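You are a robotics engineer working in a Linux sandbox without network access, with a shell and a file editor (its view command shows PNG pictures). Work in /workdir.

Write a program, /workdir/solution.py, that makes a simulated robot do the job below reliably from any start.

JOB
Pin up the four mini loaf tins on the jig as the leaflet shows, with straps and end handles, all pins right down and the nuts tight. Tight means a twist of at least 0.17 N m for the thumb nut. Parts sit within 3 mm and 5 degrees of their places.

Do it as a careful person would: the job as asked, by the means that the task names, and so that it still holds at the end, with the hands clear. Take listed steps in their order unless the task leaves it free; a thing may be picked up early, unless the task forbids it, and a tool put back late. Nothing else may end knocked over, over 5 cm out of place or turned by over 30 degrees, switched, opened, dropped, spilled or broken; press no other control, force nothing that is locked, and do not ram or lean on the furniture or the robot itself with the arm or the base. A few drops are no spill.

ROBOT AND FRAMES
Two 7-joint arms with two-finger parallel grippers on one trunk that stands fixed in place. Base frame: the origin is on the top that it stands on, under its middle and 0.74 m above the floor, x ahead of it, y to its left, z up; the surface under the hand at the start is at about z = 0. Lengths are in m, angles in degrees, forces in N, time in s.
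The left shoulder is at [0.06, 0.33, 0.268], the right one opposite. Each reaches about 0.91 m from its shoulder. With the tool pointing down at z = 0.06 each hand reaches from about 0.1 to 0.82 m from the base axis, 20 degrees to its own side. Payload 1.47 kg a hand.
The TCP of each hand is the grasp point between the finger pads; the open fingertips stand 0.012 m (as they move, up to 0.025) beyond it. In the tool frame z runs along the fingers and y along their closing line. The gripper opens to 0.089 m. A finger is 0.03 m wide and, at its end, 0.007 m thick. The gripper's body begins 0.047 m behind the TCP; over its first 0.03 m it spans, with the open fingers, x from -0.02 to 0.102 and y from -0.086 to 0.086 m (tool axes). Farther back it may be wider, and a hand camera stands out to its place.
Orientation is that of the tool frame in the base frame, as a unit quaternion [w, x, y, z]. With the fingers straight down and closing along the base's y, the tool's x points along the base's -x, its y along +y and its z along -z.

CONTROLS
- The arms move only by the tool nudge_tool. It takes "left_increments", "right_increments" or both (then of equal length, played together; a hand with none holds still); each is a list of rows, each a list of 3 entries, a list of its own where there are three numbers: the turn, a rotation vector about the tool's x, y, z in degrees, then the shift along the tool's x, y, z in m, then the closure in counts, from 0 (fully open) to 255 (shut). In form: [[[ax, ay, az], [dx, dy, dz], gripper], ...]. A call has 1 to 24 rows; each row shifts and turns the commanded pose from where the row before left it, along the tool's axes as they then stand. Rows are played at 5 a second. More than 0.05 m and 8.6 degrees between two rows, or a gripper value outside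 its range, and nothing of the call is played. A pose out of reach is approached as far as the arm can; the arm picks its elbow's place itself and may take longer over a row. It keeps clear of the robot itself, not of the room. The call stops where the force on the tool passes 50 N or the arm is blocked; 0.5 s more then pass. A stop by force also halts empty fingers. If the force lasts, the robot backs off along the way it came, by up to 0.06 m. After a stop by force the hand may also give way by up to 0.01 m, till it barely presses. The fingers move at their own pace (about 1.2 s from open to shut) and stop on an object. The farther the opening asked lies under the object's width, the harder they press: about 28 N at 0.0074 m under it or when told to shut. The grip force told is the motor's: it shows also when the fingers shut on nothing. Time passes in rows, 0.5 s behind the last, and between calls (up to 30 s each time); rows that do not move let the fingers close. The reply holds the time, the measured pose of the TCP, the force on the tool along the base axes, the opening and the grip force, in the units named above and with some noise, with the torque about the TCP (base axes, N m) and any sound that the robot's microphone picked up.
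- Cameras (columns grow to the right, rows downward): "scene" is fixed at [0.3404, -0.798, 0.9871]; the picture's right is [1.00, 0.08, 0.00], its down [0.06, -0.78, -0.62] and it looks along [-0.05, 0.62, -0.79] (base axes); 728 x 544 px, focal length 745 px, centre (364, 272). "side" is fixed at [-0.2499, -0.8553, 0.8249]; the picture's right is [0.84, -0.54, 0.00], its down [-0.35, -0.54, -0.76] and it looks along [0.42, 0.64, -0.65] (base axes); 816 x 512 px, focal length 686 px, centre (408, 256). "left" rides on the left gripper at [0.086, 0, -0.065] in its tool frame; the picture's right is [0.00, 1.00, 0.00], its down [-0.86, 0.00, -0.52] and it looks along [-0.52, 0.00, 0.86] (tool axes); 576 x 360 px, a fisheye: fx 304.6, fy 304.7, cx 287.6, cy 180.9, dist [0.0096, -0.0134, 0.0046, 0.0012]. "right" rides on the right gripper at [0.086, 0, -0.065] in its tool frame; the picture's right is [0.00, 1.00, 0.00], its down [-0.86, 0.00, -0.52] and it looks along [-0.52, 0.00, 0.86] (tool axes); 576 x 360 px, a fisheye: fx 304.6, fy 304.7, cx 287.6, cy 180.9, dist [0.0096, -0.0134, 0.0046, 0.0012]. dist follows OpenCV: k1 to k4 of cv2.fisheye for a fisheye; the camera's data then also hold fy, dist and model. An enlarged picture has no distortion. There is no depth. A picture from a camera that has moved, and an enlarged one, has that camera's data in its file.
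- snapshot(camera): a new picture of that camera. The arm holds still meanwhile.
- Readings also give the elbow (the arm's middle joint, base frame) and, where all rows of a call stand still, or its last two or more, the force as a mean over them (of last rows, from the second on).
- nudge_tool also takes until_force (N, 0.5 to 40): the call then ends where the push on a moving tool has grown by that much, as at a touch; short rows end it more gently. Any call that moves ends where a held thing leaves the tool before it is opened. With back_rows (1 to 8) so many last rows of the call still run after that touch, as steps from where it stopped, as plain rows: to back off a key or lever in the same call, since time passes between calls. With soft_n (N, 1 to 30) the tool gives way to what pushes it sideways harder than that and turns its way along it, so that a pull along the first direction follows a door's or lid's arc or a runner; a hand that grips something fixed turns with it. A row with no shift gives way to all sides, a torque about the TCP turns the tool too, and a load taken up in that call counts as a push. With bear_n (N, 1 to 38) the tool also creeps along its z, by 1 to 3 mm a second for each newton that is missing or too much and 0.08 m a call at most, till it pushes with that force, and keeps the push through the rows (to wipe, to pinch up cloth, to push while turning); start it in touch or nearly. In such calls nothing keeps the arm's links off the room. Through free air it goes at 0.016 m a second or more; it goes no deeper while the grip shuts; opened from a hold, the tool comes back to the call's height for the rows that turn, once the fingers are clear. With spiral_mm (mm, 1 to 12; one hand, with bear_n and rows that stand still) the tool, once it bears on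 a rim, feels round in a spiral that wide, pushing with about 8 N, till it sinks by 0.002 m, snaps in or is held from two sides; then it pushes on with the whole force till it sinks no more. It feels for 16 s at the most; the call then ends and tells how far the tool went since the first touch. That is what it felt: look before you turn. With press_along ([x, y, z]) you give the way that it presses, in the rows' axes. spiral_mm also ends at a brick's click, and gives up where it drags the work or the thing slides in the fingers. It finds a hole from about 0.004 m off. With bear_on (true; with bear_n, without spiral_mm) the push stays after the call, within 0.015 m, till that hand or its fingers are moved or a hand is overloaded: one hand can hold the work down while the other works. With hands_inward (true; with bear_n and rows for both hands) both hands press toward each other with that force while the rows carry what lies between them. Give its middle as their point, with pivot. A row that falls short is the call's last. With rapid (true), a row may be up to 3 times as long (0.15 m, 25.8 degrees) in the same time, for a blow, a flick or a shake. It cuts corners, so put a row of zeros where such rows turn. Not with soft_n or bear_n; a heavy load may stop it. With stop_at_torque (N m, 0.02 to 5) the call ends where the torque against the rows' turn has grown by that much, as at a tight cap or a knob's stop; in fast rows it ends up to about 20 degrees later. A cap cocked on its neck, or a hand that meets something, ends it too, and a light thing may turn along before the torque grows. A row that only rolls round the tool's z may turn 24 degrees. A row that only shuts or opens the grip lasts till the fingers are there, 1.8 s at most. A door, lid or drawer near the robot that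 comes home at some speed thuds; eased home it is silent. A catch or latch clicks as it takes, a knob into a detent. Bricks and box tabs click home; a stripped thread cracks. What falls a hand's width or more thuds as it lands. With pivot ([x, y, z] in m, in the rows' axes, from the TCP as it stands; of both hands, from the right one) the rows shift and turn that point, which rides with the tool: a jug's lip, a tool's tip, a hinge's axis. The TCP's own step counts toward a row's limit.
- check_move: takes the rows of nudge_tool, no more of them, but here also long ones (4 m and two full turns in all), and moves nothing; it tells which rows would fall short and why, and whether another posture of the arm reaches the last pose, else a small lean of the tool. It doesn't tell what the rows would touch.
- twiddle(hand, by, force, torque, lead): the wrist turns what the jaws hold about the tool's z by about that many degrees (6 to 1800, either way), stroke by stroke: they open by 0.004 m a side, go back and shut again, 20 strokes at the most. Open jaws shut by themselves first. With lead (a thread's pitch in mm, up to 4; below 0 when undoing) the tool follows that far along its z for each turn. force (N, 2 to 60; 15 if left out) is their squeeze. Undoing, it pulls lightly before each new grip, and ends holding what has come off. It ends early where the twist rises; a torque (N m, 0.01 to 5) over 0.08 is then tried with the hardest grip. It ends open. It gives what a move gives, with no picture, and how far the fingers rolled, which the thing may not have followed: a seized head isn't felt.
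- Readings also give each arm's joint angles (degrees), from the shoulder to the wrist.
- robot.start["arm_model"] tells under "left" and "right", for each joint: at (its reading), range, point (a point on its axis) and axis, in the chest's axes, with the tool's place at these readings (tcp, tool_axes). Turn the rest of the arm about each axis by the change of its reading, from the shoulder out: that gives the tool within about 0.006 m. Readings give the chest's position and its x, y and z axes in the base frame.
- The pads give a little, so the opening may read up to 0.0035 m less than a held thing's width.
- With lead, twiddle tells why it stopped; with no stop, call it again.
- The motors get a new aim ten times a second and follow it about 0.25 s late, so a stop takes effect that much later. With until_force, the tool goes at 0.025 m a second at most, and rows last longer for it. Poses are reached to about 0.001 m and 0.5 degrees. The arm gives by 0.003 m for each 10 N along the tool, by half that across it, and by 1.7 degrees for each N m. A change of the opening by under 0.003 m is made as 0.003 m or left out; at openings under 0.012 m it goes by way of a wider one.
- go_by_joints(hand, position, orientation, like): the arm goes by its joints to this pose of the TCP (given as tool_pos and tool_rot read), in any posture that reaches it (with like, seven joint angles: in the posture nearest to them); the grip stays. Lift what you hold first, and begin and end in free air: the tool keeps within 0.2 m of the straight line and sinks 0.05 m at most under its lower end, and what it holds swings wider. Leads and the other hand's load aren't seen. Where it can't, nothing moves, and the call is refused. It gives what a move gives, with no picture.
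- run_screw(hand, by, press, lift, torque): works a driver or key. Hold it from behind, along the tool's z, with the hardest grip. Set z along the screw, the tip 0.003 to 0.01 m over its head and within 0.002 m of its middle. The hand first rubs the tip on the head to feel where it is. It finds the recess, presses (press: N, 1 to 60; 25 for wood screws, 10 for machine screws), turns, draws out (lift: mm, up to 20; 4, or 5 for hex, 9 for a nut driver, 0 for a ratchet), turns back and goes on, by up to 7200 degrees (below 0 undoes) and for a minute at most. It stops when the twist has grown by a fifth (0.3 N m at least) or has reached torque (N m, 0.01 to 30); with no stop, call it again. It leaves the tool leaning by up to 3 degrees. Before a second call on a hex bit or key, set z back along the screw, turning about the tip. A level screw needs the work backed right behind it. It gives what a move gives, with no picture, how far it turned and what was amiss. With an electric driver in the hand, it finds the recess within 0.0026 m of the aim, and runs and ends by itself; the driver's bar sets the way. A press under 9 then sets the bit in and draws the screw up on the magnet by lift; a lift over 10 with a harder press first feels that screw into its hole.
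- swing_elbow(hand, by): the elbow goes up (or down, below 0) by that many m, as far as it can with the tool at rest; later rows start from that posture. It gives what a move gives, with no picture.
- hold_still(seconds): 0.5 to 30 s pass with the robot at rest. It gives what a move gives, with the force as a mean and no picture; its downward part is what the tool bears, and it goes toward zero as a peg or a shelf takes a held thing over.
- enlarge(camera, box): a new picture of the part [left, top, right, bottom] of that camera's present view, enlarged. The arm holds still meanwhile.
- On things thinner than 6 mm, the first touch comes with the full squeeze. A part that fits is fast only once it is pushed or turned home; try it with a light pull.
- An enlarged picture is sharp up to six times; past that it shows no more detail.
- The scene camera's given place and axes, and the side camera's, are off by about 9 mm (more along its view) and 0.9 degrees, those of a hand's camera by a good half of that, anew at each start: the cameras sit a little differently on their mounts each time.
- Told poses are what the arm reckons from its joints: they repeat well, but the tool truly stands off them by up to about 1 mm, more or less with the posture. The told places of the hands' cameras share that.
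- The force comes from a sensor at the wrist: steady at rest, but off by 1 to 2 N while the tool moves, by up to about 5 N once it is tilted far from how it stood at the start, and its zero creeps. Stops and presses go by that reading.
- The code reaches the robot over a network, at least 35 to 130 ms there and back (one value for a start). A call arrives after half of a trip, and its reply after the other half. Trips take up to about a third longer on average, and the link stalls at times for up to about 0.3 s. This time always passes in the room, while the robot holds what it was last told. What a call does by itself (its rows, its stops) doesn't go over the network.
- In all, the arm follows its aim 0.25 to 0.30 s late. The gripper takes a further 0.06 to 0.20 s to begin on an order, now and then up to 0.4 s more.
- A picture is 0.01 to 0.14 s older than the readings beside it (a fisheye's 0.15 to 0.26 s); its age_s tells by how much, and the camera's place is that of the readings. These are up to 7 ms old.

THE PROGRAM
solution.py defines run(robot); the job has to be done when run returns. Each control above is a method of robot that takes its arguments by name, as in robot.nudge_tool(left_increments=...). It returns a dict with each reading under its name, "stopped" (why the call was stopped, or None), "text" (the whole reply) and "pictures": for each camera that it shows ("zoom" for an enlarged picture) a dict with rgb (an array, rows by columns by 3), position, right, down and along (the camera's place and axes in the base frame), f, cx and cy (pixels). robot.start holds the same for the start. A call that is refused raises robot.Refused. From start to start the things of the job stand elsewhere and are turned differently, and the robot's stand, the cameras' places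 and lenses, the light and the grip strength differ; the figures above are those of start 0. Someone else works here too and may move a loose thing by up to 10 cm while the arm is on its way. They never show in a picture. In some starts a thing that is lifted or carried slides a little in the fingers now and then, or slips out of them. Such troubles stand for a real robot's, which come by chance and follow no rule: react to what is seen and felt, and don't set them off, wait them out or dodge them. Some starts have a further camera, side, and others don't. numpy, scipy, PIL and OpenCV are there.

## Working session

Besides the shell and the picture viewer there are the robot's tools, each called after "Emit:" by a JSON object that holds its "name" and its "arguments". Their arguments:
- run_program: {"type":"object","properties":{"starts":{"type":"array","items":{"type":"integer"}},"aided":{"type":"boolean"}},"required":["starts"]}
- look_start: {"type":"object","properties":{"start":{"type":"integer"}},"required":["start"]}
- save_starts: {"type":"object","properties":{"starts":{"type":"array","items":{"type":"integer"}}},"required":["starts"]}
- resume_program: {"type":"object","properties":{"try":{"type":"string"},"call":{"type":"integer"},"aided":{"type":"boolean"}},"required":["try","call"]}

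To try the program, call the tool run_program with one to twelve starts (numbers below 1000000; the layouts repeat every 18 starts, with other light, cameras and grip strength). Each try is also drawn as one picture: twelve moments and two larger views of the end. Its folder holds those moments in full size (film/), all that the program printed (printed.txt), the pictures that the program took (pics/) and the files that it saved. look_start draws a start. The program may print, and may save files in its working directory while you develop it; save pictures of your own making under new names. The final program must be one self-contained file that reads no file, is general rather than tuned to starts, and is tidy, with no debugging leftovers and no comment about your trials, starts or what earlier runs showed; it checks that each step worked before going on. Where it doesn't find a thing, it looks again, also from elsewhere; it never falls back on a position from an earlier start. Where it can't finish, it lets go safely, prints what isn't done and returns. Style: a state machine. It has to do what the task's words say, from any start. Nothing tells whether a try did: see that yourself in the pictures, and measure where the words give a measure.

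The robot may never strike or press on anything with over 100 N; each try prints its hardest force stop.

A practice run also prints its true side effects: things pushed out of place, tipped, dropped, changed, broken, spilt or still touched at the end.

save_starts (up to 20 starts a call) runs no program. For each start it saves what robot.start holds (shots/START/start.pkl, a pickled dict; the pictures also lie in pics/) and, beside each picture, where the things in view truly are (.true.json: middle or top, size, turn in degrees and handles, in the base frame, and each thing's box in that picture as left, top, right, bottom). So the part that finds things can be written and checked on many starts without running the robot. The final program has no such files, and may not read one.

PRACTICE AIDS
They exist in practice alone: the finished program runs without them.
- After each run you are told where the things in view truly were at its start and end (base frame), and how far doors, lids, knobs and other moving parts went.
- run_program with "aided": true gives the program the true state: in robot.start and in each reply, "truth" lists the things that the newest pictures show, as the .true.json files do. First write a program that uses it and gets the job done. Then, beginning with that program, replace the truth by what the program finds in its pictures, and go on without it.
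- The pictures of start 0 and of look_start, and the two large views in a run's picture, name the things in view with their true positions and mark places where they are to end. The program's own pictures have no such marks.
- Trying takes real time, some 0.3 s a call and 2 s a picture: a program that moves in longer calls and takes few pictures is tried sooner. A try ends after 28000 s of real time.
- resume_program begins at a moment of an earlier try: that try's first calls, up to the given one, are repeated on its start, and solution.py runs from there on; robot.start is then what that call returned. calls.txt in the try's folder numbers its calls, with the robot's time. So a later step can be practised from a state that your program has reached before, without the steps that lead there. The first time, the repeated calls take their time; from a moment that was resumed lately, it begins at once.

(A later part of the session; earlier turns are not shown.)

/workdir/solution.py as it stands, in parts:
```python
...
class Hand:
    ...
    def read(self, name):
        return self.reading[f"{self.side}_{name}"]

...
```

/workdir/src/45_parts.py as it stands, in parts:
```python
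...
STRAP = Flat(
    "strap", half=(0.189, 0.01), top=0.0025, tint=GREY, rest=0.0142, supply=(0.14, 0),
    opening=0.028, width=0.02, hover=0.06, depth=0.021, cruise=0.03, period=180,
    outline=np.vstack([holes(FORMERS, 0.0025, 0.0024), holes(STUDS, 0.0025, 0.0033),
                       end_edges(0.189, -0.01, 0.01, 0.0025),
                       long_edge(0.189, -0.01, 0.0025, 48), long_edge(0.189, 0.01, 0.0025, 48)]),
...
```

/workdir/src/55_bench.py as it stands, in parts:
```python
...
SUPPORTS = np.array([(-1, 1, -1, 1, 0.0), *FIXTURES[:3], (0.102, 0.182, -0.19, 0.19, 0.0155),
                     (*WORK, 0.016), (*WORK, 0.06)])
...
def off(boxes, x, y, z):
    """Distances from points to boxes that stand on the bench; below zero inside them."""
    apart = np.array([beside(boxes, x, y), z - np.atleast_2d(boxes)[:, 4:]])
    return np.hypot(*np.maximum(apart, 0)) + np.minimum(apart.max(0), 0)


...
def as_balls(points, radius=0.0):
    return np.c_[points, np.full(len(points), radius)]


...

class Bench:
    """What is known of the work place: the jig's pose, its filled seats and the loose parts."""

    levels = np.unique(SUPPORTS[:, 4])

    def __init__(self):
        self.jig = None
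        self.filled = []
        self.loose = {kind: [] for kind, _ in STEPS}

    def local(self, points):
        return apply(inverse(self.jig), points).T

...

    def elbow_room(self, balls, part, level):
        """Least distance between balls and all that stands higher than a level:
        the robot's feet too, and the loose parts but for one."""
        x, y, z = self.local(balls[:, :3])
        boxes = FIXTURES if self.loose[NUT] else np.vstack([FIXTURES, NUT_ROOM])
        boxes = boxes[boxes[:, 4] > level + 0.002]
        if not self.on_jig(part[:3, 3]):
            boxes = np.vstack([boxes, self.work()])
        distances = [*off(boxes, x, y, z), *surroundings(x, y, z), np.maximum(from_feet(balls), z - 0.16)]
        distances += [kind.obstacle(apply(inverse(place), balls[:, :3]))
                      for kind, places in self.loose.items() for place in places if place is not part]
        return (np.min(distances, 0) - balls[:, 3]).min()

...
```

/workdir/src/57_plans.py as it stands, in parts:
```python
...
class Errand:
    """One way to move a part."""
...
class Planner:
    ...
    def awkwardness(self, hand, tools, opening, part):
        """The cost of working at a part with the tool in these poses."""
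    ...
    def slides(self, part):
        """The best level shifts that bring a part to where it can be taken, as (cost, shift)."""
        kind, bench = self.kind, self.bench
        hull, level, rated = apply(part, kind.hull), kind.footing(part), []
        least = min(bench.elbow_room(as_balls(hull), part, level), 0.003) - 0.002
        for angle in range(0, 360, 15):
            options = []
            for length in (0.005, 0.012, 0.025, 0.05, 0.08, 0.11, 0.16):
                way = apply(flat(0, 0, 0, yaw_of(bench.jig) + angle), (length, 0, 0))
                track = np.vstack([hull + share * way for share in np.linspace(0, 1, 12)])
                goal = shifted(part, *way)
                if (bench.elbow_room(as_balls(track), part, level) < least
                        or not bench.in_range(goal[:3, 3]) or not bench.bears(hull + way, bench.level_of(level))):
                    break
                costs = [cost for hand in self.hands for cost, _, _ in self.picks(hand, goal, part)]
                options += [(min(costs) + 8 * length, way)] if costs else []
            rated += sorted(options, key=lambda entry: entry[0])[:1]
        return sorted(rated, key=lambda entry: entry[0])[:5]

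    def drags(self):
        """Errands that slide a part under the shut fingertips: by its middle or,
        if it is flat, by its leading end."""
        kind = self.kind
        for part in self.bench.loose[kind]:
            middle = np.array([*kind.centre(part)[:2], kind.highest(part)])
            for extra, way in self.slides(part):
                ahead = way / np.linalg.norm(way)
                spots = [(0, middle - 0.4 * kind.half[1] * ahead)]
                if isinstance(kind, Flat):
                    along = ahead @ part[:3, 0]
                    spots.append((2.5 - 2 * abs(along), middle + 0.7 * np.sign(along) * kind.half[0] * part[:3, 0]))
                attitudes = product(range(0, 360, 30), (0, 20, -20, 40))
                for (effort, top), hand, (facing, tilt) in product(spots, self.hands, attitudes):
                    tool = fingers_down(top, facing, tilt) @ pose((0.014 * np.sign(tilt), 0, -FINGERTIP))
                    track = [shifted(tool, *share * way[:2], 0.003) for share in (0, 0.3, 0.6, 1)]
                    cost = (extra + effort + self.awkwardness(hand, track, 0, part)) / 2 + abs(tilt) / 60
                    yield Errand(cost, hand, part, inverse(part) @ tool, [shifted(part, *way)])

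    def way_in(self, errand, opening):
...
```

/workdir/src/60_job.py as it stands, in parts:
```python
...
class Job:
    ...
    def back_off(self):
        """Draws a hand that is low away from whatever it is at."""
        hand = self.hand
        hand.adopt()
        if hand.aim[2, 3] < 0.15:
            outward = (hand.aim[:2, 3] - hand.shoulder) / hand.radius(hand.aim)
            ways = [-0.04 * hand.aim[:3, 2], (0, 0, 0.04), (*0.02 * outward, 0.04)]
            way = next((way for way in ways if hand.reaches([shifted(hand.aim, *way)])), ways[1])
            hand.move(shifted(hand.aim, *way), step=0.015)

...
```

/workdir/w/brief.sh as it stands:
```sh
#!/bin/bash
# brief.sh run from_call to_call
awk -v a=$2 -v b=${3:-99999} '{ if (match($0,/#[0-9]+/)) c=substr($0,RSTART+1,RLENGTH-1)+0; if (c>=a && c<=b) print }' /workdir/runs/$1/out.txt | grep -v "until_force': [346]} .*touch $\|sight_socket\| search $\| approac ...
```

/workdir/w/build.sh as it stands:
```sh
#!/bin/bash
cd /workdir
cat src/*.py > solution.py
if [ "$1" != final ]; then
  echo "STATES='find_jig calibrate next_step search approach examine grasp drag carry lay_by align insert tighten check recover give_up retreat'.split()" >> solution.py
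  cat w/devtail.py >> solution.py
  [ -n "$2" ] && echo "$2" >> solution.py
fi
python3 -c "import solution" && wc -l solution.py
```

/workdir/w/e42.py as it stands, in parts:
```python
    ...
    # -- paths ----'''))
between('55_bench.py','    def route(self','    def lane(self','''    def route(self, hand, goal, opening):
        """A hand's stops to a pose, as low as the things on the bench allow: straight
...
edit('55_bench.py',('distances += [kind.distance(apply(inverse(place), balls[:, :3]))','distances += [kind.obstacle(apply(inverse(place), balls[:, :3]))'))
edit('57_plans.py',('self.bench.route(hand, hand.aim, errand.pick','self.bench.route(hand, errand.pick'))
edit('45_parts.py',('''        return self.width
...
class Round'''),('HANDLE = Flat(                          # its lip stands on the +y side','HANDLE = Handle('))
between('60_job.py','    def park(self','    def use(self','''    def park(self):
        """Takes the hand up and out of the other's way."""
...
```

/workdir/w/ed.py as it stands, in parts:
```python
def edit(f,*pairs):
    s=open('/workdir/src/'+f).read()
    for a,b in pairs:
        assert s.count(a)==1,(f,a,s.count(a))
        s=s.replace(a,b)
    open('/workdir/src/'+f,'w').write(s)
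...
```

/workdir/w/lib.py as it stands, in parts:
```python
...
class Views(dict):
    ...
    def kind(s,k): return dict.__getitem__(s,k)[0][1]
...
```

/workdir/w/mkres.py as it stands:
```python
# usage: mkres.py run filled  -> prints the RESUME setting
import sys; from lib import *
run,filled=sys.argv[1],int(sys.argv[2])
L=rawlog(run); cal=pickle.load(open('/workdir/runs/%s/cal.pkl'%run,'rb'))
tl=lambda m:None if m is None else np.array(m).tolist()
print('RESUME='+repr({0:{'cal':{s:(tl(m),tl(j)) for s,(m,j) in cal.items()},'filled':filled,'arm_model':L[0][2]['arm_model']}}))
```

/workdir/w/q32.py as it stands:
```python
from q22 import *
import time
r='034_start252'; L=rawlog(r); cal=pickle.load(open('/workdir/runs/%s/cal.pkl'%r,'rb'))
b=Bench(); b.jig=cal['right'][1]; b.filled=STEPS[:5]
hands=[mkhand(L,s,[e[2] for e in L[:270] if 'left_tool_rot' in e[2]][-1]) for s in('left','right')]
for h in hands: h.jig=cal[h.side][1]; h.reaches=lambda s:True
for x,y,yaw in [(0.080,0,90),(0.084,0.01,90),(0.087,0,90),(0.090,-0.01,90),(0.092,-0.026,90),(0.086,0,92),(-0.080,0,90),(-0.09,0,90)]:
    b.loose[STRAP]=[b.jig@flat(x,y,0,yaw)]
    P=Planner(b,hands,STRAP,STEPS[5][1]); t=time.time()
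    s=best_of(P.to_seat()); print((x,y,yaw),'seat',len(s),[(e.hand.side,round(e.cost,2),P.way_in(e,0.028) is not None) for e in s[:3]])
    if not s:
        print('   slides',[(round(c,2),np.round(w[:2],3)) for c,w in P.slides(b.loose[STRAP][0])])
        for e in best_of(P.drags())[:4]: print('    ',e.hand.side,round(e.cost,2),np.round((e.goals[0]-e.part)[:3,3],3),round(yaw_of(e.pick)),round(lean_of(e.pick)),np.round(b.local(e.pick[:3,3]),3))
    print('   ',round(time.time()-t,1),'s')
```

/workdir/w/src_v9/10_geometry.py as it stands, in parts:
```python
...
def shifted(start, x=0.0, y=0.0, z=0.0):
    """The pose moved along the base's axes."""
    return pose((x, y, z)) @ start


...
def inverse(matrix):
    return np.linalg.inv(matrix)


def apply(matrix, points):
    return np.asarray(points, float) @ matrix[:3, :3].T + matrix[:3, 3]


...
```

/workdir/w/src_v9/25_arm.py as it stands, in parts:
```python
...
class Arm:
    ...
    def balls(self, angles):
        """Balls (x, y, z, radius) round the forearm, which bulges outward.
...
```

```bash
cd /workdir/w; cp src_v9/55_bench.py ../src/55_bench.py; python3 - <<'E'
from ed import *
edit('55_bench.py',
("""class Bench:
""","""def link_balls(tool):
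    \"\"\"Balls round the links that carry the shut fingers.\"\"\"
    return as_balls(apply(tool, [(x, y, -0.038) for x in (-0.007, 0.007) for y in (-0.028, 0.028)]), 0.011)


class Bench:
"""),
("""    def elbow_room(self, balls, part, level):""","""    def meets_tins(self, balls):
        return (off(SUPPORTS[-1], *self.local(balls[:, :3]))[0] < balls[:, 3] + 0.002).any()

    def elbow_room(self, balls, part, level):"""))
edit('57_plans.py',
("""        \"\"\"The best level shifts that bring a part to where it can be taken, as (cost, shift).\"\"\"
""","""        \"\"\"The best level shifts that bring a part to where it can be taken, as (cost, shift).
        The longest go only toward the open end of the bench.\"\"\"
"""),
("(0.005, 0.012, 0.025, 0.05, 0.08, 0.11, 0.16)","[0.005, 0.012, 0.025, 0.05, 0.08, 0.11] + [0.17] * (0 < angle < 180)"),
("""                    track = [shifted(tool, *share * way[:2], 0.003) for share in (0, 0.3, 0.6, 1)]
                    cost = (extra + effort + self.awkwardness(hand, track, 0, part)) / 2 + abs(tilt) / 60
                    yield Errand(cost, hand, part, inverse(part) @ tool, [shifted(part, *way)])
""","""                    track = [shifted(tool, *share * way[:2], 0.003) for share in shares]
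                    cost = (extra + effort + self.awkwardness(hand, track, 0, part)) / 2 + abs(tilt) / 60
                    cost += 3 * self.bench.meets_tins(np.vstack([link_balls(step) for step in track]))
                    yield Errand(cost, hand, part, inverse(part) @ tool, [shifted(part, *way)])
"""),
("""                attitudes = product(range(0, 360, 30), (0, 20, -20, 40))
""","""                attitudes = product(range(0, 360, 30), (0, 20, -20, 40))
                shares = np.linspace(0, 1, max(round(np.linalg.norm(way) / 0.02), 4))
"""))
E
sed -i 's/best_of(P.drags())\[:4\]/best_of(P.drags())[:6]/; s/(0.084,0.01,90),(0.087,0,90),(0.090,-0.01,90),(0.092,-0.026,90),(0.086,0,92),(-0.080,0,90),(-0.09,0,90)/(0.086,0.01,90),(0.092,-0.026,90),(0.092,0.0,90),(0.086,0,92),(0.086,0,88.5),(0.0915,0.1,90.4),(0.081,0.15,90)/' q32.py; python3 q32.py | sed 's/np.float64//g; s/array//g'
```

```text
(0.08, 0, 90) seat 0 []
   slides [((2.36), ([-0.  ,  0.17]))]
     left 2.3 [-0.    0.17  0.  ] 240 40 [0.083 0.001 0.031]
     right 2.31 [-0.    0.17  0.  ] 120 40 [ 0.083 -0.009  0.031]
     left 2.37 [-0.    0.17  0.  ] 210 40 [ 0.085 -0.001  0.031]
     right 2.52 [-0.    0.17  0.  ] 150 40 [ 0.085 -0.007  0.031]
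     right 2.55 [-0.    0.17  0.  ] 120 40 [0.083 0.128 0.031]
     left 2.61 [-0.    0.17  0.  ] 240 40 [0.083 0.137 0.031]
    3.9 s
(0.086, 0.01, 90) seat 0 []
   slides [((2.36), ([-0.  ,  0.17]))]
     left 1.93 [-0.    0.17  0.  ] 0 0 [0.086 0.142 0.028]
     right 1.93 [-0.    0.17  0.  ] 0 0 [0.086 0.142 0.028]
     left 1.94 [-0.    0.17  0.  ] -30 0 [0.086 0.142 0.028]
     right 1.94 [-0.    0.17  0.  ] 30 0 [0.086 0.142 0.028]
     left 1.95 [-0.    0.17  0.  ] 30 0 [0.086 0.142 0.028]
     left 1.97 [-0.    0.17  0.  ] -60 20 [0.084 0.01  0.031]
    3.7 s
(0.092, -0.026, 90) seat 0 []
   slides [((3.18), ([-0.  ,  0.17]))]
     right 2.34 [-0.    0.17  0.  ] 60 20 [ 0.09  -0.034  0.031]
     left 2.34 [-0.    0.17  0.  ] -60 20 [ 0.09  -0.026  0.031]
     left 2.35 [-0.    0.17  0.  ] 240 20 [ 0.09  -0.034  0.031]
     right 2.36 [-0.    0.17  0.  ] 120 20 [ 0.09  -0.026  0.031]
     right 2.39 [-0.    0.17  0.  ] -60 20 [ 0.09  -0.026  0.031]
     left 2.39 [-0.    0.17  0.  ] -30 20 [ 0.088 -0.028  0.031]
    4.7 s
(0.092, 0.0, 90) seat 0 []
   slides [((2.36), ([-0.  ,  0.17]))]
     left 1.63 [-0.    0.17  0.  ] 0 0 [0.092 0.132 0.028]
     right 1.63 [-0.    0.17  0.  ] 0 0 [0.092 0.132 0.028]
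     right 1.69 [-0.    0.17  0.  ] 30 0 [0.092 0.132 0.028]
     left 1.69 [-0.    0.17  0.  ] -30 0 [0.092 0.132 0.028]
     left 1.7 [-0.    0.17  0.  ] 30 0 [0.092 0.132 0.028]
     right 1.71 [-0.    0.17  0.  ] -30 0 [0.092 0.132 0.028]
    3.0 s
(0.086, 0, 92) seat 0 []
   slides [((2.36), ([-0.  ,  0.17]))]
     left 1.97 [-0.    0.17  0.  ] -60 20 [ 0.084 -0.     0.031]
     right 1.97 [-0.    0.17  0.  ] 60 20 [ 0.084 -0.008  0.031]
     left 1.98 [-0.    0.17  0.  ] 240 20 [ 0.084 -0.008  0.031]
     right 1.98 [-0.    0.17  0.  ] 120 20 [ 0.084 -0.     0.031]
     right 2.02 [-0.    0.17  0.  ] -60 20 [ 0.084 -0.     0.031]
     right 2.02 [-0.    0.17  0.  ] 0 20 [ 0.081 -0.004  0.031]
    1.9 s
(0.086, 0, 88.5) seat 0 []
   slides [((2.36), ([-0.  ,  0.17]))]
     left 1.76 [-0.    0.17  0.  ] 0 0 [0.089 0.132 0.028]
     right 1.76 [-0.    0.17  0.  ] 0 0 [0.089 0.132 0.028]
     right 1.77 [-0.    0.17  0.  ] 30 0 [0.089 0.132 0.028]
     left 1.78 [-0.    0.17  0.  ] -30 0 [0.089 0.132 0.028]
     left 1.78 [-0.    0.17  0.  ] 30 0 [0.089 0.132 0.028]
     right 1.8 [-0.    0.17  0.  ] -30 0 [0.089 0.132 0.028]
    2.9 s
(0.0915, 0.1, 90.4) seat 0 []
   slides [((1.36), ([-0.  ,  0.17])), ((1.85), ([-0.013,  0.048]))]
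     right 0.93 [-0.    0.17  0.  ] 60 0 [0.091 0.232 0.028]
     left 0.93 [-0.    0.17  0.  ] 0 0 [0.091 0.232 0.028]
     right 0.93 [-0.    0.17  0.  ] 30 0 [0.091 0.232 0.028]
     right 0.93 [-0.    0.17  0.  ] 90 0 [0.091 0.232 0.028]
     left 0.93 [-0.    0.17  0.  ] 30 0 [0.091 0.232 0.028]
     right 0.94 [-0.    0.17  0.  ] 0 0 [0.091 0.232 0.028]
    3.4 s
(0.081, 0.15, 90) seat 12 [('right', (1.91), True), ('right', (1.91), True), ('right', (1.91), True)]
    0.1 s
```

```bash
cd /workdir/w; R=$(python3 mkres.py 034_start252 5); ./build.sh dev "BUDGET=420; CALLS=200; STEP_CALLS=300; STOP_AT=6; SPILL=(0.04,0); $R"
```

```text
2321 solution.py
```

Emit:
{"name": "resume_program", "arguments": {"try": "034_start252", "call": 258}}

```text
start 252: the program ran to its end; ended at 615 s after 151 calls; force stops 1, the hardest at 50 N; side effects: none; picture: runs/036_start252/film.png
truly, at the start (base frame, m): mini loaf tin middle [0.055, 0.139, 0.021], turned -73.0 degrees; mini loaf tin middle [0.237, 0.362, 0.021], turned 168.0 degrees; mini loaf tin middle [0.317, 0.203, 0.021], turned -100.0 degrees; mini loaf tin middle [0.407, 0.342, 0.021], turned 24.0 degrees; flat strap middle [0.418, -0.05, 0.015], turned -90.0 degrees; flat strap middle [0.466, -0.05, 0.015], turned -90.0 degrees; tack pin middle [0.195, -0.305, 0.025], turned -90.0 degrees; tack pin middle [0.195, -0.35, 0.025], turned -90.0 degrees; tack pin middle [0.238, -0.305, 0.025], turned -90.0 degrees; tack pin middle [0.238, -0.35, 0.025], turned -90.0 degrees; tack pin middle [0.281, -0.305, 0.025], turned -90.0 degrees; tack pin middle [0.281, -0.35, 0.025], turned -90.0 degrees; tack pin middle [0.324, -0.305, 0.025], turned -90.0 degrees; tack pin middle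 [0.324, -0.35, 0.025], turned -90.0 degrees; end handle middle [0.418, -0.294, 0.009], turned -114.0 degrees; end handle middle [0.493, -0.36, 0.009], turned -90.0 degrees
truly, at the end (base frame, m): mini loaf tin middle [0.299, 0.068, 0.039], turned -90.0 degrees; mini loaf tin middle [0.3, -0.089, 0.039], turned 90.0 degrees; mini loaf tin middle [0.301, -0.167, 0.039], turned -90.0 degrees; mini loaf tin middle [0.299, -0.011, 0.039], turned -89.0 degrees; flat strap middle [0.268, -0.05, 0.061], turned -90.0 degrees; flat strap middle [0.38, -0.046, 0.001], turned -90.0 degrees; tack pin middle [0.195, -0.305, 0.025], turned -90.0 degrees; tack pin middle [0.195, -0.35, 0.025], turned -90.0 degrees; tack pin middle [0.238, -0.305, 0.025], turned -90.0 degrees; tack pin middle [0.238, -0.35, 0.025], turned -90.0 degrees; tack pin middle [0.281, -0.305, 0.025], turned -90.0 degrees; tack pin middle [0.281, -0.35, 0.025], turned -90.0 degrees; tack pin middle [0.324, -0.305, 0.025], turned -90.0 degrees; tack pin middle [0.324, -0.35, 0.025], turned -90.0 degrees; end handle middle [0.418, -0.294, 0.009], turned -114.0 degrees; end handle middle [0.493, -0.36, 0.009], turned -90.0 degrees
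 440.6 #26 recover !!!!!!!! the strap lay where it could not be gripped
 504.0 #69 recover !!!!!!!! the strap lay where it could not be gripped
 543.5 #100 recover !!!!!!!! the strap lay otherwise than it had seemed
 612.0 #144 recover !!!!!!!! the strap lay where it could not be gripped
    if time.time()-s.log[0][3]>BUDGET or len(s.log)>CALLS: raise RuntimeError('!!!! out of practice time')
RuntimeError: !!!! out of practice time
END t 614.7
```

```bash
cd /workdir/w; W=170 ./brief.sh 036_start252 0 | head -70
```

```text
   0.0 #0 find_jig 
   0.0 #0 next_step ======== 5 strap [0.032 0.   ]
      #9 spot (0.080 -0.000 z-2 l1 y-270)
      #9 to_seat 0 errands []
      (6 no way)
      #17 to_lay_by 0 errands []
 405.3 #17 drag 
      #17 drags 192 errands [('l', 2.3), ('r', 2.3), ('l', 2.4)]
      #20 look 0.94 d [ 0.2 -0.6  1.2] (0.081 -0.001 z-0 l0 y-270) 
 440.6 #26 recover !!!!!!!! the strap lay where it could not be gripped
      #32 unwind right [  53.   15.  -16.  114.   53.   61. -114.] -> [  37.   14.    2.  114.   49.   58. -112.] miss 1.5 deg, tool off 0.4 mm, 1.2 s 
      #45 spot 
      #53 spot (0.080 0.004 z-0 l0 y90)
      #53 to_seat 0 errands []
      (6 no way)
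      #61 to_lay_by 0 errands []
 472.7 #61 drag 
      #61 drags 192 errands [('l', 2.3), ('l', 2.4), ('r', 2.5)]
      (1 no way)
      #64 look 0.97 d [ 0.1  0.  -0. ] (0.080 0.004 z-0 l0 y-270) 
      #68 nudge_tool {'bear_n': 5} [0.3818, 0.1562, 0.0305] F [2.3, -1.6, 3.0] w 0.0052 row 20 (right): the force on the tool passed its limit at 50 N (the readings are f
 504.0 #69 recover !!!!!!!! the strap lay where it could not be gripped
      #75 unwind right [  65.   20.  -26.  108.   58.   62. -113.] -> [  40.   18.    2.  109.   49.   55. -108.] miss 2.1 deg, tool off 0.5 mm, 1.4 s 
      #89 spot (0.080 0.004 z-5 l13 y-270)
      #89 to_seat 0 errands []
      (6 no way)
      #97 to_lay_by 0 errands []
 515.7 #97 drag 
      #97 drags 960 errands [('l', 1.7), ('l', 1.7), ('r', 1.8)]
      #100 look 0.95 d [ 0.3 -0.7  1.7] (0.080 0.004 z-0 l0 y90) 
 543.5 #100 recover !!!!!!!! the strap lay otherwise than it had seemed
      #106 unwind right [  42.    2.  -28.  128.   42.   70. -128.] -> [  17.    2.   -3.  128.   41.   69. -127.] miss 3.2 deg, tool off 0.5 mm, 1.5 s 
      #119 spot 
      #119 to_seat 0 errands []
      #122 unwind right [ 34.   3.  21. 112.  -1.  51.   1.] -> [ 54.   2.   1. 112.   0.  51.   0.] miss 0.6 deg, tool off 0.1 mm, 1.4 s 
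      (6 no way)
      #130 to_lay_by 0 errands []
 578.5 #130 drag 
      #130 drags 192 errands [('l', 2.3), ('l', 2.4), ('r', 2.6)]
      (1 no way)
         park room right 3 211.9
      #134 unwind left [ 30.  -3. -22.  52.  -2. 131.   7.] -> [  5.  -3.   0.  52.   0. 131.   6.] miss 0.7 deg, tool off 0.1 mm, 1.4 s 
      #138 look 0.91 d [ 0.   0.7 -0. ] (0.080 0.004 z-0 l0 y-270) 
 612.0 #144 recover !!!!!!!! the strap lay where it could not be gripped
Traceback (most recent call last):
  File "solution.py", line 2310, in run
    try: _run(robot)
         ~~~~^^^^^^^
  File "solution.py", line 2154, in run
    Job(robot).run()
    ~~~~~~~~~~~~~~^^
  File "solution.py", line 1694, in run
    state = state()
  File "solution.py", line 2216, in new
    try: return old(self)
                ~~~^^^^^^
  File "solution.py", line 1850, in search
    view = self.look_at(apply(self.bench.jig, (*place, 0.02)), 0.34 if isinstance(kind, Flat) else 0.23, skip)
  File "solution.py", line 1756, in look_at
    if self.bench.clearance(body) > 0.02 and from_feet(body).min() > 0.045 and self.travel(tool):
                                                                               ~~~~~~~~~~~^^^^^^
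  File "solution.py", line 1746, in travel
    hand.move(*stops, settle=2)
    ~~~~~~~~~^^^^^^^^^^^^^^^^^^
  File "solution.py", line 2264, in move
    return _move(self,*stops,**k)
  File "solution.py", line 487, in move
    stopped = self.play(poses + poses[-1:] * settle)
  File "solution.py", line 462, in play
    self.reading = self.robot.nudge_tool(
```

```bash
cd /workdir/w; python3 rows.py 036_start252 22 25 | cut -c1-200;  python3 rows.py 036_start252 66 69 | cut -c1-220; python3 rows.py 036_start252 140 143 | cut -c1-220; grep -n "def fingers_down" -A8 ../src/10_geometry.py
```

```text
22 nudge_tool right 2 {} [0.3835, -0.0592, 0.046] [-0.303, 0.471, 0.812, 0.164] F [0.4, 0.3, -0.5] [48.0, 19.3, -25.5, 132.3, 61.1, 58.1, -143.7]
23 nudge_tool right 11 {'until_force': 3} [0.3847, -0.0593, 0.035] [-0.302, 0.471, 0.812, 0.165] F [2.2, 0.3, -0.3] [47.3, 21.1, -24.8, 131.9, 62.7, 57.5, -145.4]
24 nudge_tool right 24 {'bear_n': 5, 'press_along': [-0.6476551219370947, 0.018373957206586588, 0.761712045805512]} [0.3866, 0.049, 0.031] [-0.301, 0.472, 0.812, 0.166] F [5.5, -4.1, 5.3] [51.6, 27.9,
25 nudge_tool right 11 {'bear_n': 5, 'press_along': [-0.6476551219370947, 0.018373957206586588, 0.761712045805512]} [0.3825, 0.1157, 0.0314] [-0.304, 0.467, 0.813, 0.165] F [4.0, -5.3, 6.2] [54.0, 32.
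66 nudge_tool right 2 {} [0.3828, 0.0815, 0.0455] [-0.297, 0.469, 0.814, 0.171] F [0.7, 0.2, -0.3] [62.2, 29.2, -25.0, 118.5, 71.5, 55.2, -134.0]
67 nudge_tool right 11 {'until_force': 3} [0.3834, 0.0821, 0.0375] [-0.297, 0.469, 0.814, 0.171] F [2.3, 0.3, -0.3] [61.6, 30.3, -24.3, 118.1, 72.3, 54.8, -135.0]
68 nudge_tool right 24 {'bear_n': 5, 'press_along': [-0.6429406734781091, 2.7029455163591657e-05, 0.765915980807898]} [0.3818, 0.1562, 0.0305] [-0.299, 0.468, 0.814, 0.168] F [2.3, -1.6, 3.0] [62.9, 37.6, -20.0, 106.8, 7
69 nudge_tool right 3 {} [0.382, 0.1562, 0.0603] [-0.299, 0.467, 0.814, 0.17] F [0.7, 0.4, -0.4] [63.4, 33.7, -20.7, 107.8, 70.2, 53.8, -124.7]
140 nudge_tool left 2 {} [0.3826, -0.045, 0.0459] [-0.296, -0.471, 0.813, -0.172] F [0.3, 0.4, -0.1] [30.6, 23.5, 5.9, 124.5, 59.3, 45.0, -132.1]
141 nudge_tool left 11 {'until_force': 3} [0.3832, -0.0448, 0.0382] [-0.296, -0.471, 0.813, -0.172] F [1.8, 0.6, -0.1] [30.4, 24.6, 6.2, 124.2, 59.8, 44.3, -133.0]
142 nudge_tool left 24 {'bear_n': 5, 'press_along': [-0.6429550266385136, 0.0002672863322022972, 0.7659038857965697]} [0.3833, 0.0653, 0.0315] [-0.298, -0.47, 0.813, -0.172] F [1.4, -3.2, 5.4] [21.3, 18.8, 1.8, 134.0, 56
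143 nudge_tool left 11 {'bear_n': 5, 'press_along': [-0.6429550266385136, 0.0002672863322022972, 0.7659038857965697]} [0.3825, 0.1305, 0.0314] [-0.299, -0.471, 0.812, -0.173] F [0.1, -3.4, 6.8] [15.8, 16.3, -2.2, 137.6, 
77:def fingers_down(position, facing, tilt=0.0):
78-    """A tool pose with the camera towards `facing`, raised by `tilt`."""
79-    return flat(*position, facing) @ pose(turn=(0, -tilt, 0)) @ pose(turn=(180, 0, 0))
80-
81-
82-def fingertip_reach(opening):
83-    """How far the fingertips stand beyond the TCP."""
84-    return np.interp(opening, [0, 0.015, 0.03, 0.045, 0.06, 0.075, 0.089],
85-                     [0.0245, 0.0254, 0.0252, 0.0238, 0.0212, 0.0175, 0.0125])
```

```bash
cd /workdir/w; python3 - <<'E'
from ed import *
edit('57_plans.py',
("""                    spots.append((2.5 - 2 * abs(along), middle + 0.7 * np.sign(along) * kind.half[0] * part[:3, 0]))
""","""                    end = middle + 0.7 * np.sign(along) * kind.half[0] * part[:3, 0]
                    spots += [(2.5 - 2 * abs(along) + 20 * abs(aside), end + aside * part[:3, 1])
                              for aside in [0] + [-0.009, 0.009] * (kind is STRAP)]
"""))
E
sed -i 's/best_of(P.drags())\[:6\]/best_of(P.drags())[:4]/' q32.py; python3 q32.py | sed 's/np.float64//g; s/array//g' | head -24;  R=$(python3 mkres.py 034_start252 5); ./build.sh dev "BUDGET=330; CALLS=140; STEP_CALLS=300; STOP_AT=6; SPILL=(0.04,0); $R"
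```

```text
(0.08, 0, 90) seat 0 []
   slides [((2.36), ([-0.  ,  0.17]))]
     left 1.87 [-0.    0.17  0.  ] 0 0 [0.089 0.132 0.028]
     right 1.87 [-0.    0.17  0.  ] 0 0 [0.089 0.132 0.028]
     left 1.88 [-0.    0.17  0.  ] -30 0 [0.089 0.132 0.028]
     right 1.88 [-0.    0.17  0.  ] 30 0 [0.089 0.132 0.028]
    3.5 s
(0.086, 0.01, 90) seat 0 []
   slides [((2.36), ([-0.  ,  0.17]))]
     left 1.57 [-0.    0.17  0.  ] 0 0 [0.095 0.142 0.028]
     right 1.57 [-0.    0.17  0.  ] 0 0 [0.095 0.142 0.028]
     right 1.67 [-0.    0.17  0.  ] 30 0 [0.095 0.142 0.028]
     left 1.67 [-0.    0.17  0.  ] -30 0 [0.095 0.142 0.028]
    6.0 s
(0.092, -0.026, 90) seat 0 []
   slides [((3.18), ([-0.  ,  0.17]))]
     right 2.34 [-0.    0.17  0.  ] 60 20 [ 0.09  -0.034  0.031]
     left 2.34 [-0.    0.17  0.  ] -60 20 [ 0.09  -0.026  0.031]
     left 2.35 [-0.    0.17  0.  ] 240 20 [ 0.09  -0.034  0.031]
     right 2.36 [-0.    0.17  0.  ] 120 20 [ 0.09  -0.026  0.031]
    4.5 s
(0.092, 0.0, 90) seat 0 []
   slides [((2.36), ([-0.  ,  0.17]))]
     left 1.52 [-0.    0.17  0.  ] 0 0 [0.101 0.132 0.028]
2323 solution.py
```

```bash
cd /workdir/w; python3 - <<'E'
from ed import *
edit('57_plans.py',("end = middle + 0.7 * np.sign(along) * kind.half[0] * part[:3, 0]","end = middle + np.sign(along) * (kind.half[0] - 0.016) * part[:3, 0]"))
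E
sed -i 's/best_of(P.drags())\[:4\]/best_of(P.drags())[:2]/' q32.py; python3 q32.py | sed 's/np.float64//g; s/array//g' | head -20;  R=$(python3 mkres.py 034_start252 5); ./build.sh dev "BUDGET=330; CALLS=140; STEP_CALLS=300; STOP_AT=6; SPILL=(0.04,0); $R"
```

```text
(0.08, 0, 90) seat 0 []
   slides [((2.36), ([-0.  ,  0.17]))]
     left 1.87 [-0.    0.17  0.  ] 0 0 [0.089 0.173 0.028]
     right 1.87 [-0.    0.17  0.  ] 0 0 [0.089 0.173 0.028]
    3.1 s
(0.086, 0.01, 90) seat 0 []
   slides [((2.36), ([-0.  ,  0.17]))]
     left 1.57 [-0.    0.17  0.  ] 0 0 [0.095 0.183 0.028]
     right 1.57 [-0.    0.17  0.  ] 0 0 [0.095 0.183 0.028]
    4.2 s
(0.092, -0.026, 90) seat 0 []
   slides [((3.18), ([-0.  ,  0.17]))]
     left 1.93 [-0.    0.17  0.  ] -30 0 [0.101 0.147 0.028]
     right 1.93 [-0.    0.17  0.  ] 30 0 [0.101 0.147 0.028]
    5.3 s
(0.092, 0.0, 90) seat 0 []
   slides [((2.36), ([-0.  ,  0.17]))]
     left 1.52 [-0.    0.17  0.  ] -30 0 [0.101 0.173 0.028]
     right 1.52 [-0.    0.17  0.  ] 30 0 [0.101 0.173 0.028]
    2.5 s
2323 solution.py
```

Emit:
{"name": "resume_program", "arguments": {"try": "034_start252", "call": 258}}

```text
start 252: the program ran to its end; ended at 561 s after 126 calls; force stops 0; side effects: none; picture: runs/037_start252/film.png
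truly, at the start (base frame, m): mini loaf tin middle [0.055, 0.139, 0.021], turned -73.0 degrees; mini loaf tin middle [0.237, 0.362, 0.021], turned 168.0 degrees; mini loaf tin middle [0.317, 0.203, 0.021], turned -100.0 degrees; mini loaf tin middle [0.407, 0.342, 0.021], turned 24.0 degrees; flat strap middle [0.418, -0.05, 0.015], turned -90.0 degrees; flat strap middle [0.466, -0.05, 0.015], turned -90.0 degrees; tack pin middle [0.195, -0.305, 0.025], turned -90.0 degrees; tack pin middle [0.195, -0.35, 0.025], turned -90.0 degrees; tack pin middle [0.238, -0.305, 0.025], turned -90.0 degrees; tack pin middle [0.238, -0.35, 0.025], turned -90.0 degrees; tack pin middle [0.281, -0.305, 0.025], turned -90.0 degrees; tack pin middle [0.281, -0.35, 0.025], turned -90.0 degrees; tack pin middle [0.324, -0.305, 0.025], turned -90.0 degrees; tack pin middle [0.324, -0.35, 0.025], turned -90.0 degrees; end handle middle [0.418, -0.294, 0.009], turned -114.0 degrees; end handle middle [0.493, -0.36, 0.009], turned -90.0 degrees
truly, at the end (base frame, m): mini loaf tin middle [0.3, 0.068, 0.039], turned -90.0 degrees; mini loaf tin middle [0.3, -0.089, 0.039], turned 90.0 degrees; mini loaf tin middle [0.301, -0.167, 0.039], turned -90.0 degrees; mini loaf tin middle [0.3, -0.011, 0.039], turned -90.0 degrees; flat strap middle [0.268, -0.05, 0.061], turned -90.0 degrees; flat strap middle [0.332, -0.049, 0.061], turned -90.0 degrees; tack pin middle [0.195, -0.305, 0.025], turned -90.0 degrees; tack pin middle [0.195, -0.35, 0.025], turned -90.0 degrees; tack pin middle [0.238, -0.305, 0.025], turned -90.0 degrees; tack pin middle [0.238, -0.35, 0.025], turned -90.0 degrees; tack pin middle [0.281, -0.305, 0.025], turned -90.0 degrees; tack pin middle [0.281, -0.35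, 0.025], turned -90.0 degrees; tack pin middle [0.324, -0.305, 0.025], turned -90.0 degrees; tack pin middle [0.324, -0.35, 0.025], turned -90.0 degrees; end handle middle [0.418, -0.294, 0.009], turned -114.0 degrees; end handle middle [0.493, -0.36, 0.009], turned -90.0 degrees
 440.1 #26 recover !!!!!!!! the strap lay where it could not be gripped
 446.1 #40 recover !!!!!!!! the right arm did not get there (out of reach)
 447.6 #44 recover !!!!!!!! the right arm did not get there (out of reach)
 449.1 #48 recover !!!!!!!! the right arm did not get there (out of reach)
 450.8 #52 recover !!!!!!!! the right arm did not get there (out of reach)
 510.7 #89 recover !!!!!!!! the right arm did not get there (stopped in row 10 (right hand): the held thing left the tool; the commanded pose is now the measured one)
END t 561.0
```

```bash
cd /workdir/w; W=170 ./brief.sh 037_start252 0 | head -50
```

```text
   0.0 #0 find_jig 
   0.0 #0 next_step ======== 5 strap [0.032 0.   ]
      #9 spot (0.080 -0.000 z-2 l4 y-270)
      #9 to_seat 0 errands []
      (4 no way)
      #17 to_lay_by 0 errands []
 405.2 #17 drag 
      #17 drags 384 errands [('l', 1.9), ('r', 1.9), ('r', 1.9)]
      #20 look 0.89 d [0.9 0.2 1.4] (0.081 -0.000 z-0 l0 y-270) 
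 440.1 #26 recover !!!!!!!! the strap lay where it could not be gripped
      (10 no way)
         park room right 3 44.2
      #40 nudge_tool {} [0.3914, 0.2964, 0.116] F [0.4, -0.1, 0.6] w 0.0288 None ['right hand out of reach, approached as far as the arm can:row 1 (row 1: the arm is stre
 446.1 #40 recover !!!!!!!! the right arm did not get there (out of reach)
      #44 nudge_tool {} [0.3902, 0.2941, 0.1346] F [0.3, -0.1, 0.1] w 0.0288 None ['right hand out of reach, approached as far as the arm can:row 2 (row 2: the arm is str
 447.6 #44 recover !!!!!!!! the right arm did not get there (out of reach)
      #48 nudge_tool {} [0.3891, 0.2923, 0.1479] F [0.4, 0.1, 0.2] w 0.0288 None ['right hand out of reach, approached as far as the arm can:row 2 (row 2: the arm is stre
 449.1 #48 recover !!!!!!!! the right arm did not get there (out of reach)
      #52 nudge_tool {} [0.3881, 0.291, 0.1678] F [0.3, 0.0, 0.1] w 0.0288 None ['right hand out of reach, approached as far as the arm can:row 2 (row 2: the arm is stret
 450.8 #52 recover !!!!!!!! the right arm did not get there (out of reach)
      (3 no way)
      #68 spot 
      #75 spot (0.080 0.173 z-0 l0 y-269)
      #75 to_seat 10 errands [('r', 1.7), ('r', 1.7), ('r', 1.7)]
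      #78 unwind right [53. 24. 16. 83. -8. 58.  5.] -> [64. 24.  2. 83. -1. 58.  0.] miss 1.6 deg, tool off 0.7 mm, 1.2 s 
      #82 look 0.89 d [ 0.4 -2.  -1.3] (0.081 0.171 z-2 l1 y-269) 
 501.9 #84 grasp right part (0.081 0.171 z-2 l1 y-269) facing 91 lean 1 cost 1.73 -> seat 90 0 
      #85 nudge_tool {'until_force': 5} [0.3789, 0.1991, 0.0251] F [0.4, 0.0, 0.9] w 0.0288 row 12 (right): touch 
 507.7 #87 carry w 0.0200 f 28.5
      route [(0.117, 0.17, 0.03), (0.117, 0.11, 0.025), (0.117, -0.0, 0.025), (0.117, -0.0, 0.089), (0.032, -0.0, 0.089), (0.032, -0.0, 0.089)]
      #89 nudge_tool {} [0.4175, 0.028, 0.0617] F [0.6, -0.1, 0.3] w 0.0 row 10 (right): the held thing left the tool 
 510.7 #89 recover !!!!!!!!  row 10 (right hand): the held thing left the tool
      #98 spot (0.118 0.062 z11 l5 y-270)
      #98 to_seat 36 errands [('r', 0.4), ('l', 0.5), ('r', 1.1)]
      #102 look 0.89 d [-0.  -0.1  1.6] (0.118 0.062 z12 l1 y-270) 
      #105 look 0.89 d [-0. -0. -0.] (0.118 0.062 z12 l1 y-270) 
 535.5 #107 grasp right part (0.118 0.062 z12 l1 y-270) facing 90 lean 1 cost 0.44 -> seat 90 0 
 541.0 #110 carry w 0.0200 f 27.7
      route [(0.117, 0.063, 0.03), (0.117, 0.0, 0.03), (0.117, 0.0, 0.089), (0.032, -0.0, 0.089), (0.032, -0.0, 0.089)]
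      #113 in_grip 0.80 d [ 0.1 -0.1 -0.4] [0.  0.2 0. ] 
 551.6 #117 check [0.3323, -0.0496, 0.0817]
      #119 look 0.67 d [ 0.2  1.4 -0. ]  
 553.3 #119 retreat 
         park room right 3 164.5
END t 561.0
```

```bash
cd /workdir/w; python3 - <<'E'
from ed import *
edit('60_job.py',("ways = [-0.04 * hand.aim[:3, 2], (0, 0, 0.04), (*0.02 * outward, 0.04)]","ways = [-0.04 * hand.aim[:3, 2], (0, 0, 0.04), (*0.02 * outward, 0.04), (*-0.03 * outward, 0.06)]"))
E
rm -rf src_v10; cp -r ../src src_v10; cat build.sh; ./build.sh final; cd ..; awk 'length>120{print FILENAME":"FNR": "length}' solution.py; python3 -m pyflakes solution.py 2>&1 | head; python3 - <<'E'
import ast,re,collections
src=open('/workdir/solution.py').read(); t=ast.parse(src)
words=collections.Counter(re.findall(r'[A-Za-z_]\w*',src))
names=set()
for n in ast.walk(t):
    if isinstance(n,(ast.FunctionDef,ast.ClassDef)): names.add(n.name)
    if isinstance(n,ast.Name) and isinstance(n.ctx,ast.Store): names.add(n.id)
    if isinstance(n,ast.Attribute) and isinstance(n.ctx,ast.Store): names.add(n.attr)
    if isinstance(n,ast.alias): names.add(n.asname or n.name)
    if isinstance(n,ast.arg): names.add(n.arg)
print('used once:',[n for n in names if words[n]<2])
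E
grep -n "print(\|open(\|truth\|pickle\|import " solution.py; sed -n 1,30p solution.py; grep -n -i "trial\|earlier run\|start [0-9]\|debug\|todo" solution.py
```

```text
#!/bin/bash
cd /workdir
cat src/*.py > solution.py
if [ "$1" != final ]; then
  echo "STATES='find_jig calibrate next_step search approach examine grasp drag carry lay_by align insert tighten check recover give_up retreat'.split()" >> solution.py
  cat w/devtail.py >> solution.py
  [ -n "$2" ] && echo "$2" >> solution.py
fi
python3 -c "import solution" && wc -l solution.py
2156 solution.py
python3.13: No module named pyflakes
used once: []
1:from collections import Counter
2:from dataclasses import dataclass
3:from functools import partial
4:from itertools import islice, product
6:import cv2
7:import numpy as np
8:from scipy.optimize import least_squares
9:from scipy.spatial.transform import Rotation
2137:        print(f"Stopped because {self.setbacks[-1]}. Not done:",
2151:                print(f"While getting clear, {trouble}.")
from collections import Counter
from dataclasses import dataclass
from functools import partial
from itertools import islice, product

import cv2
import numpy as np
from scipy.optimize import least_squares
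from scipy.spatial.transform import Rotation

# ---------------------------------------------------------------------------
# Geometry.  A pose is a 4x4 matrix; lengths are in metres, angles in degrees.
# ---------------------------------------------------------------------------


def wrap(angle, period=360.0):
    return (angle + period / 2) % period - period / 2


def pose(position=(0, 0, 0), turn=(0, 0, 0)):
    """A pose from a position and a rotation vector, or a stack of them."""
    result = np.tile(np.eye(4), (*np.shape(position)[:-1], 1, 1))
    result[..., :3, :3] = Rotation.from_rotvec(turn, degrees=True).as_matrix()
    result[..., :3, 3] = position
    return result


def flat(x, y, z=0.0, yaw=0.0):
    return pose((x, y, z), (0, 0, yaw))
```

```bash
cd /workdir/w; python3 - <<'E'
p='/workdir/src/10_geometry.py'; s=open(p).read()
s='''"""Pins up four loaf tins on the jig: tins, straps, pins, end handles, thumb nuts.

The hand cameras find the jig and the parts.  Each part is gripped, measured between
the fingers, set on its seat by feel, and checked before the next one is fetched.
"""

'''+s
open(p,'w').write(s)
E
rm -rf src_v10; cp -r ../src src_v10; ./build.sh final; cp ../solution.py final_v10.py; tail -5 ../solution.py
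```

```text
2162 solution.py
        return None


def run(robot):
    Job(robot).run()
```

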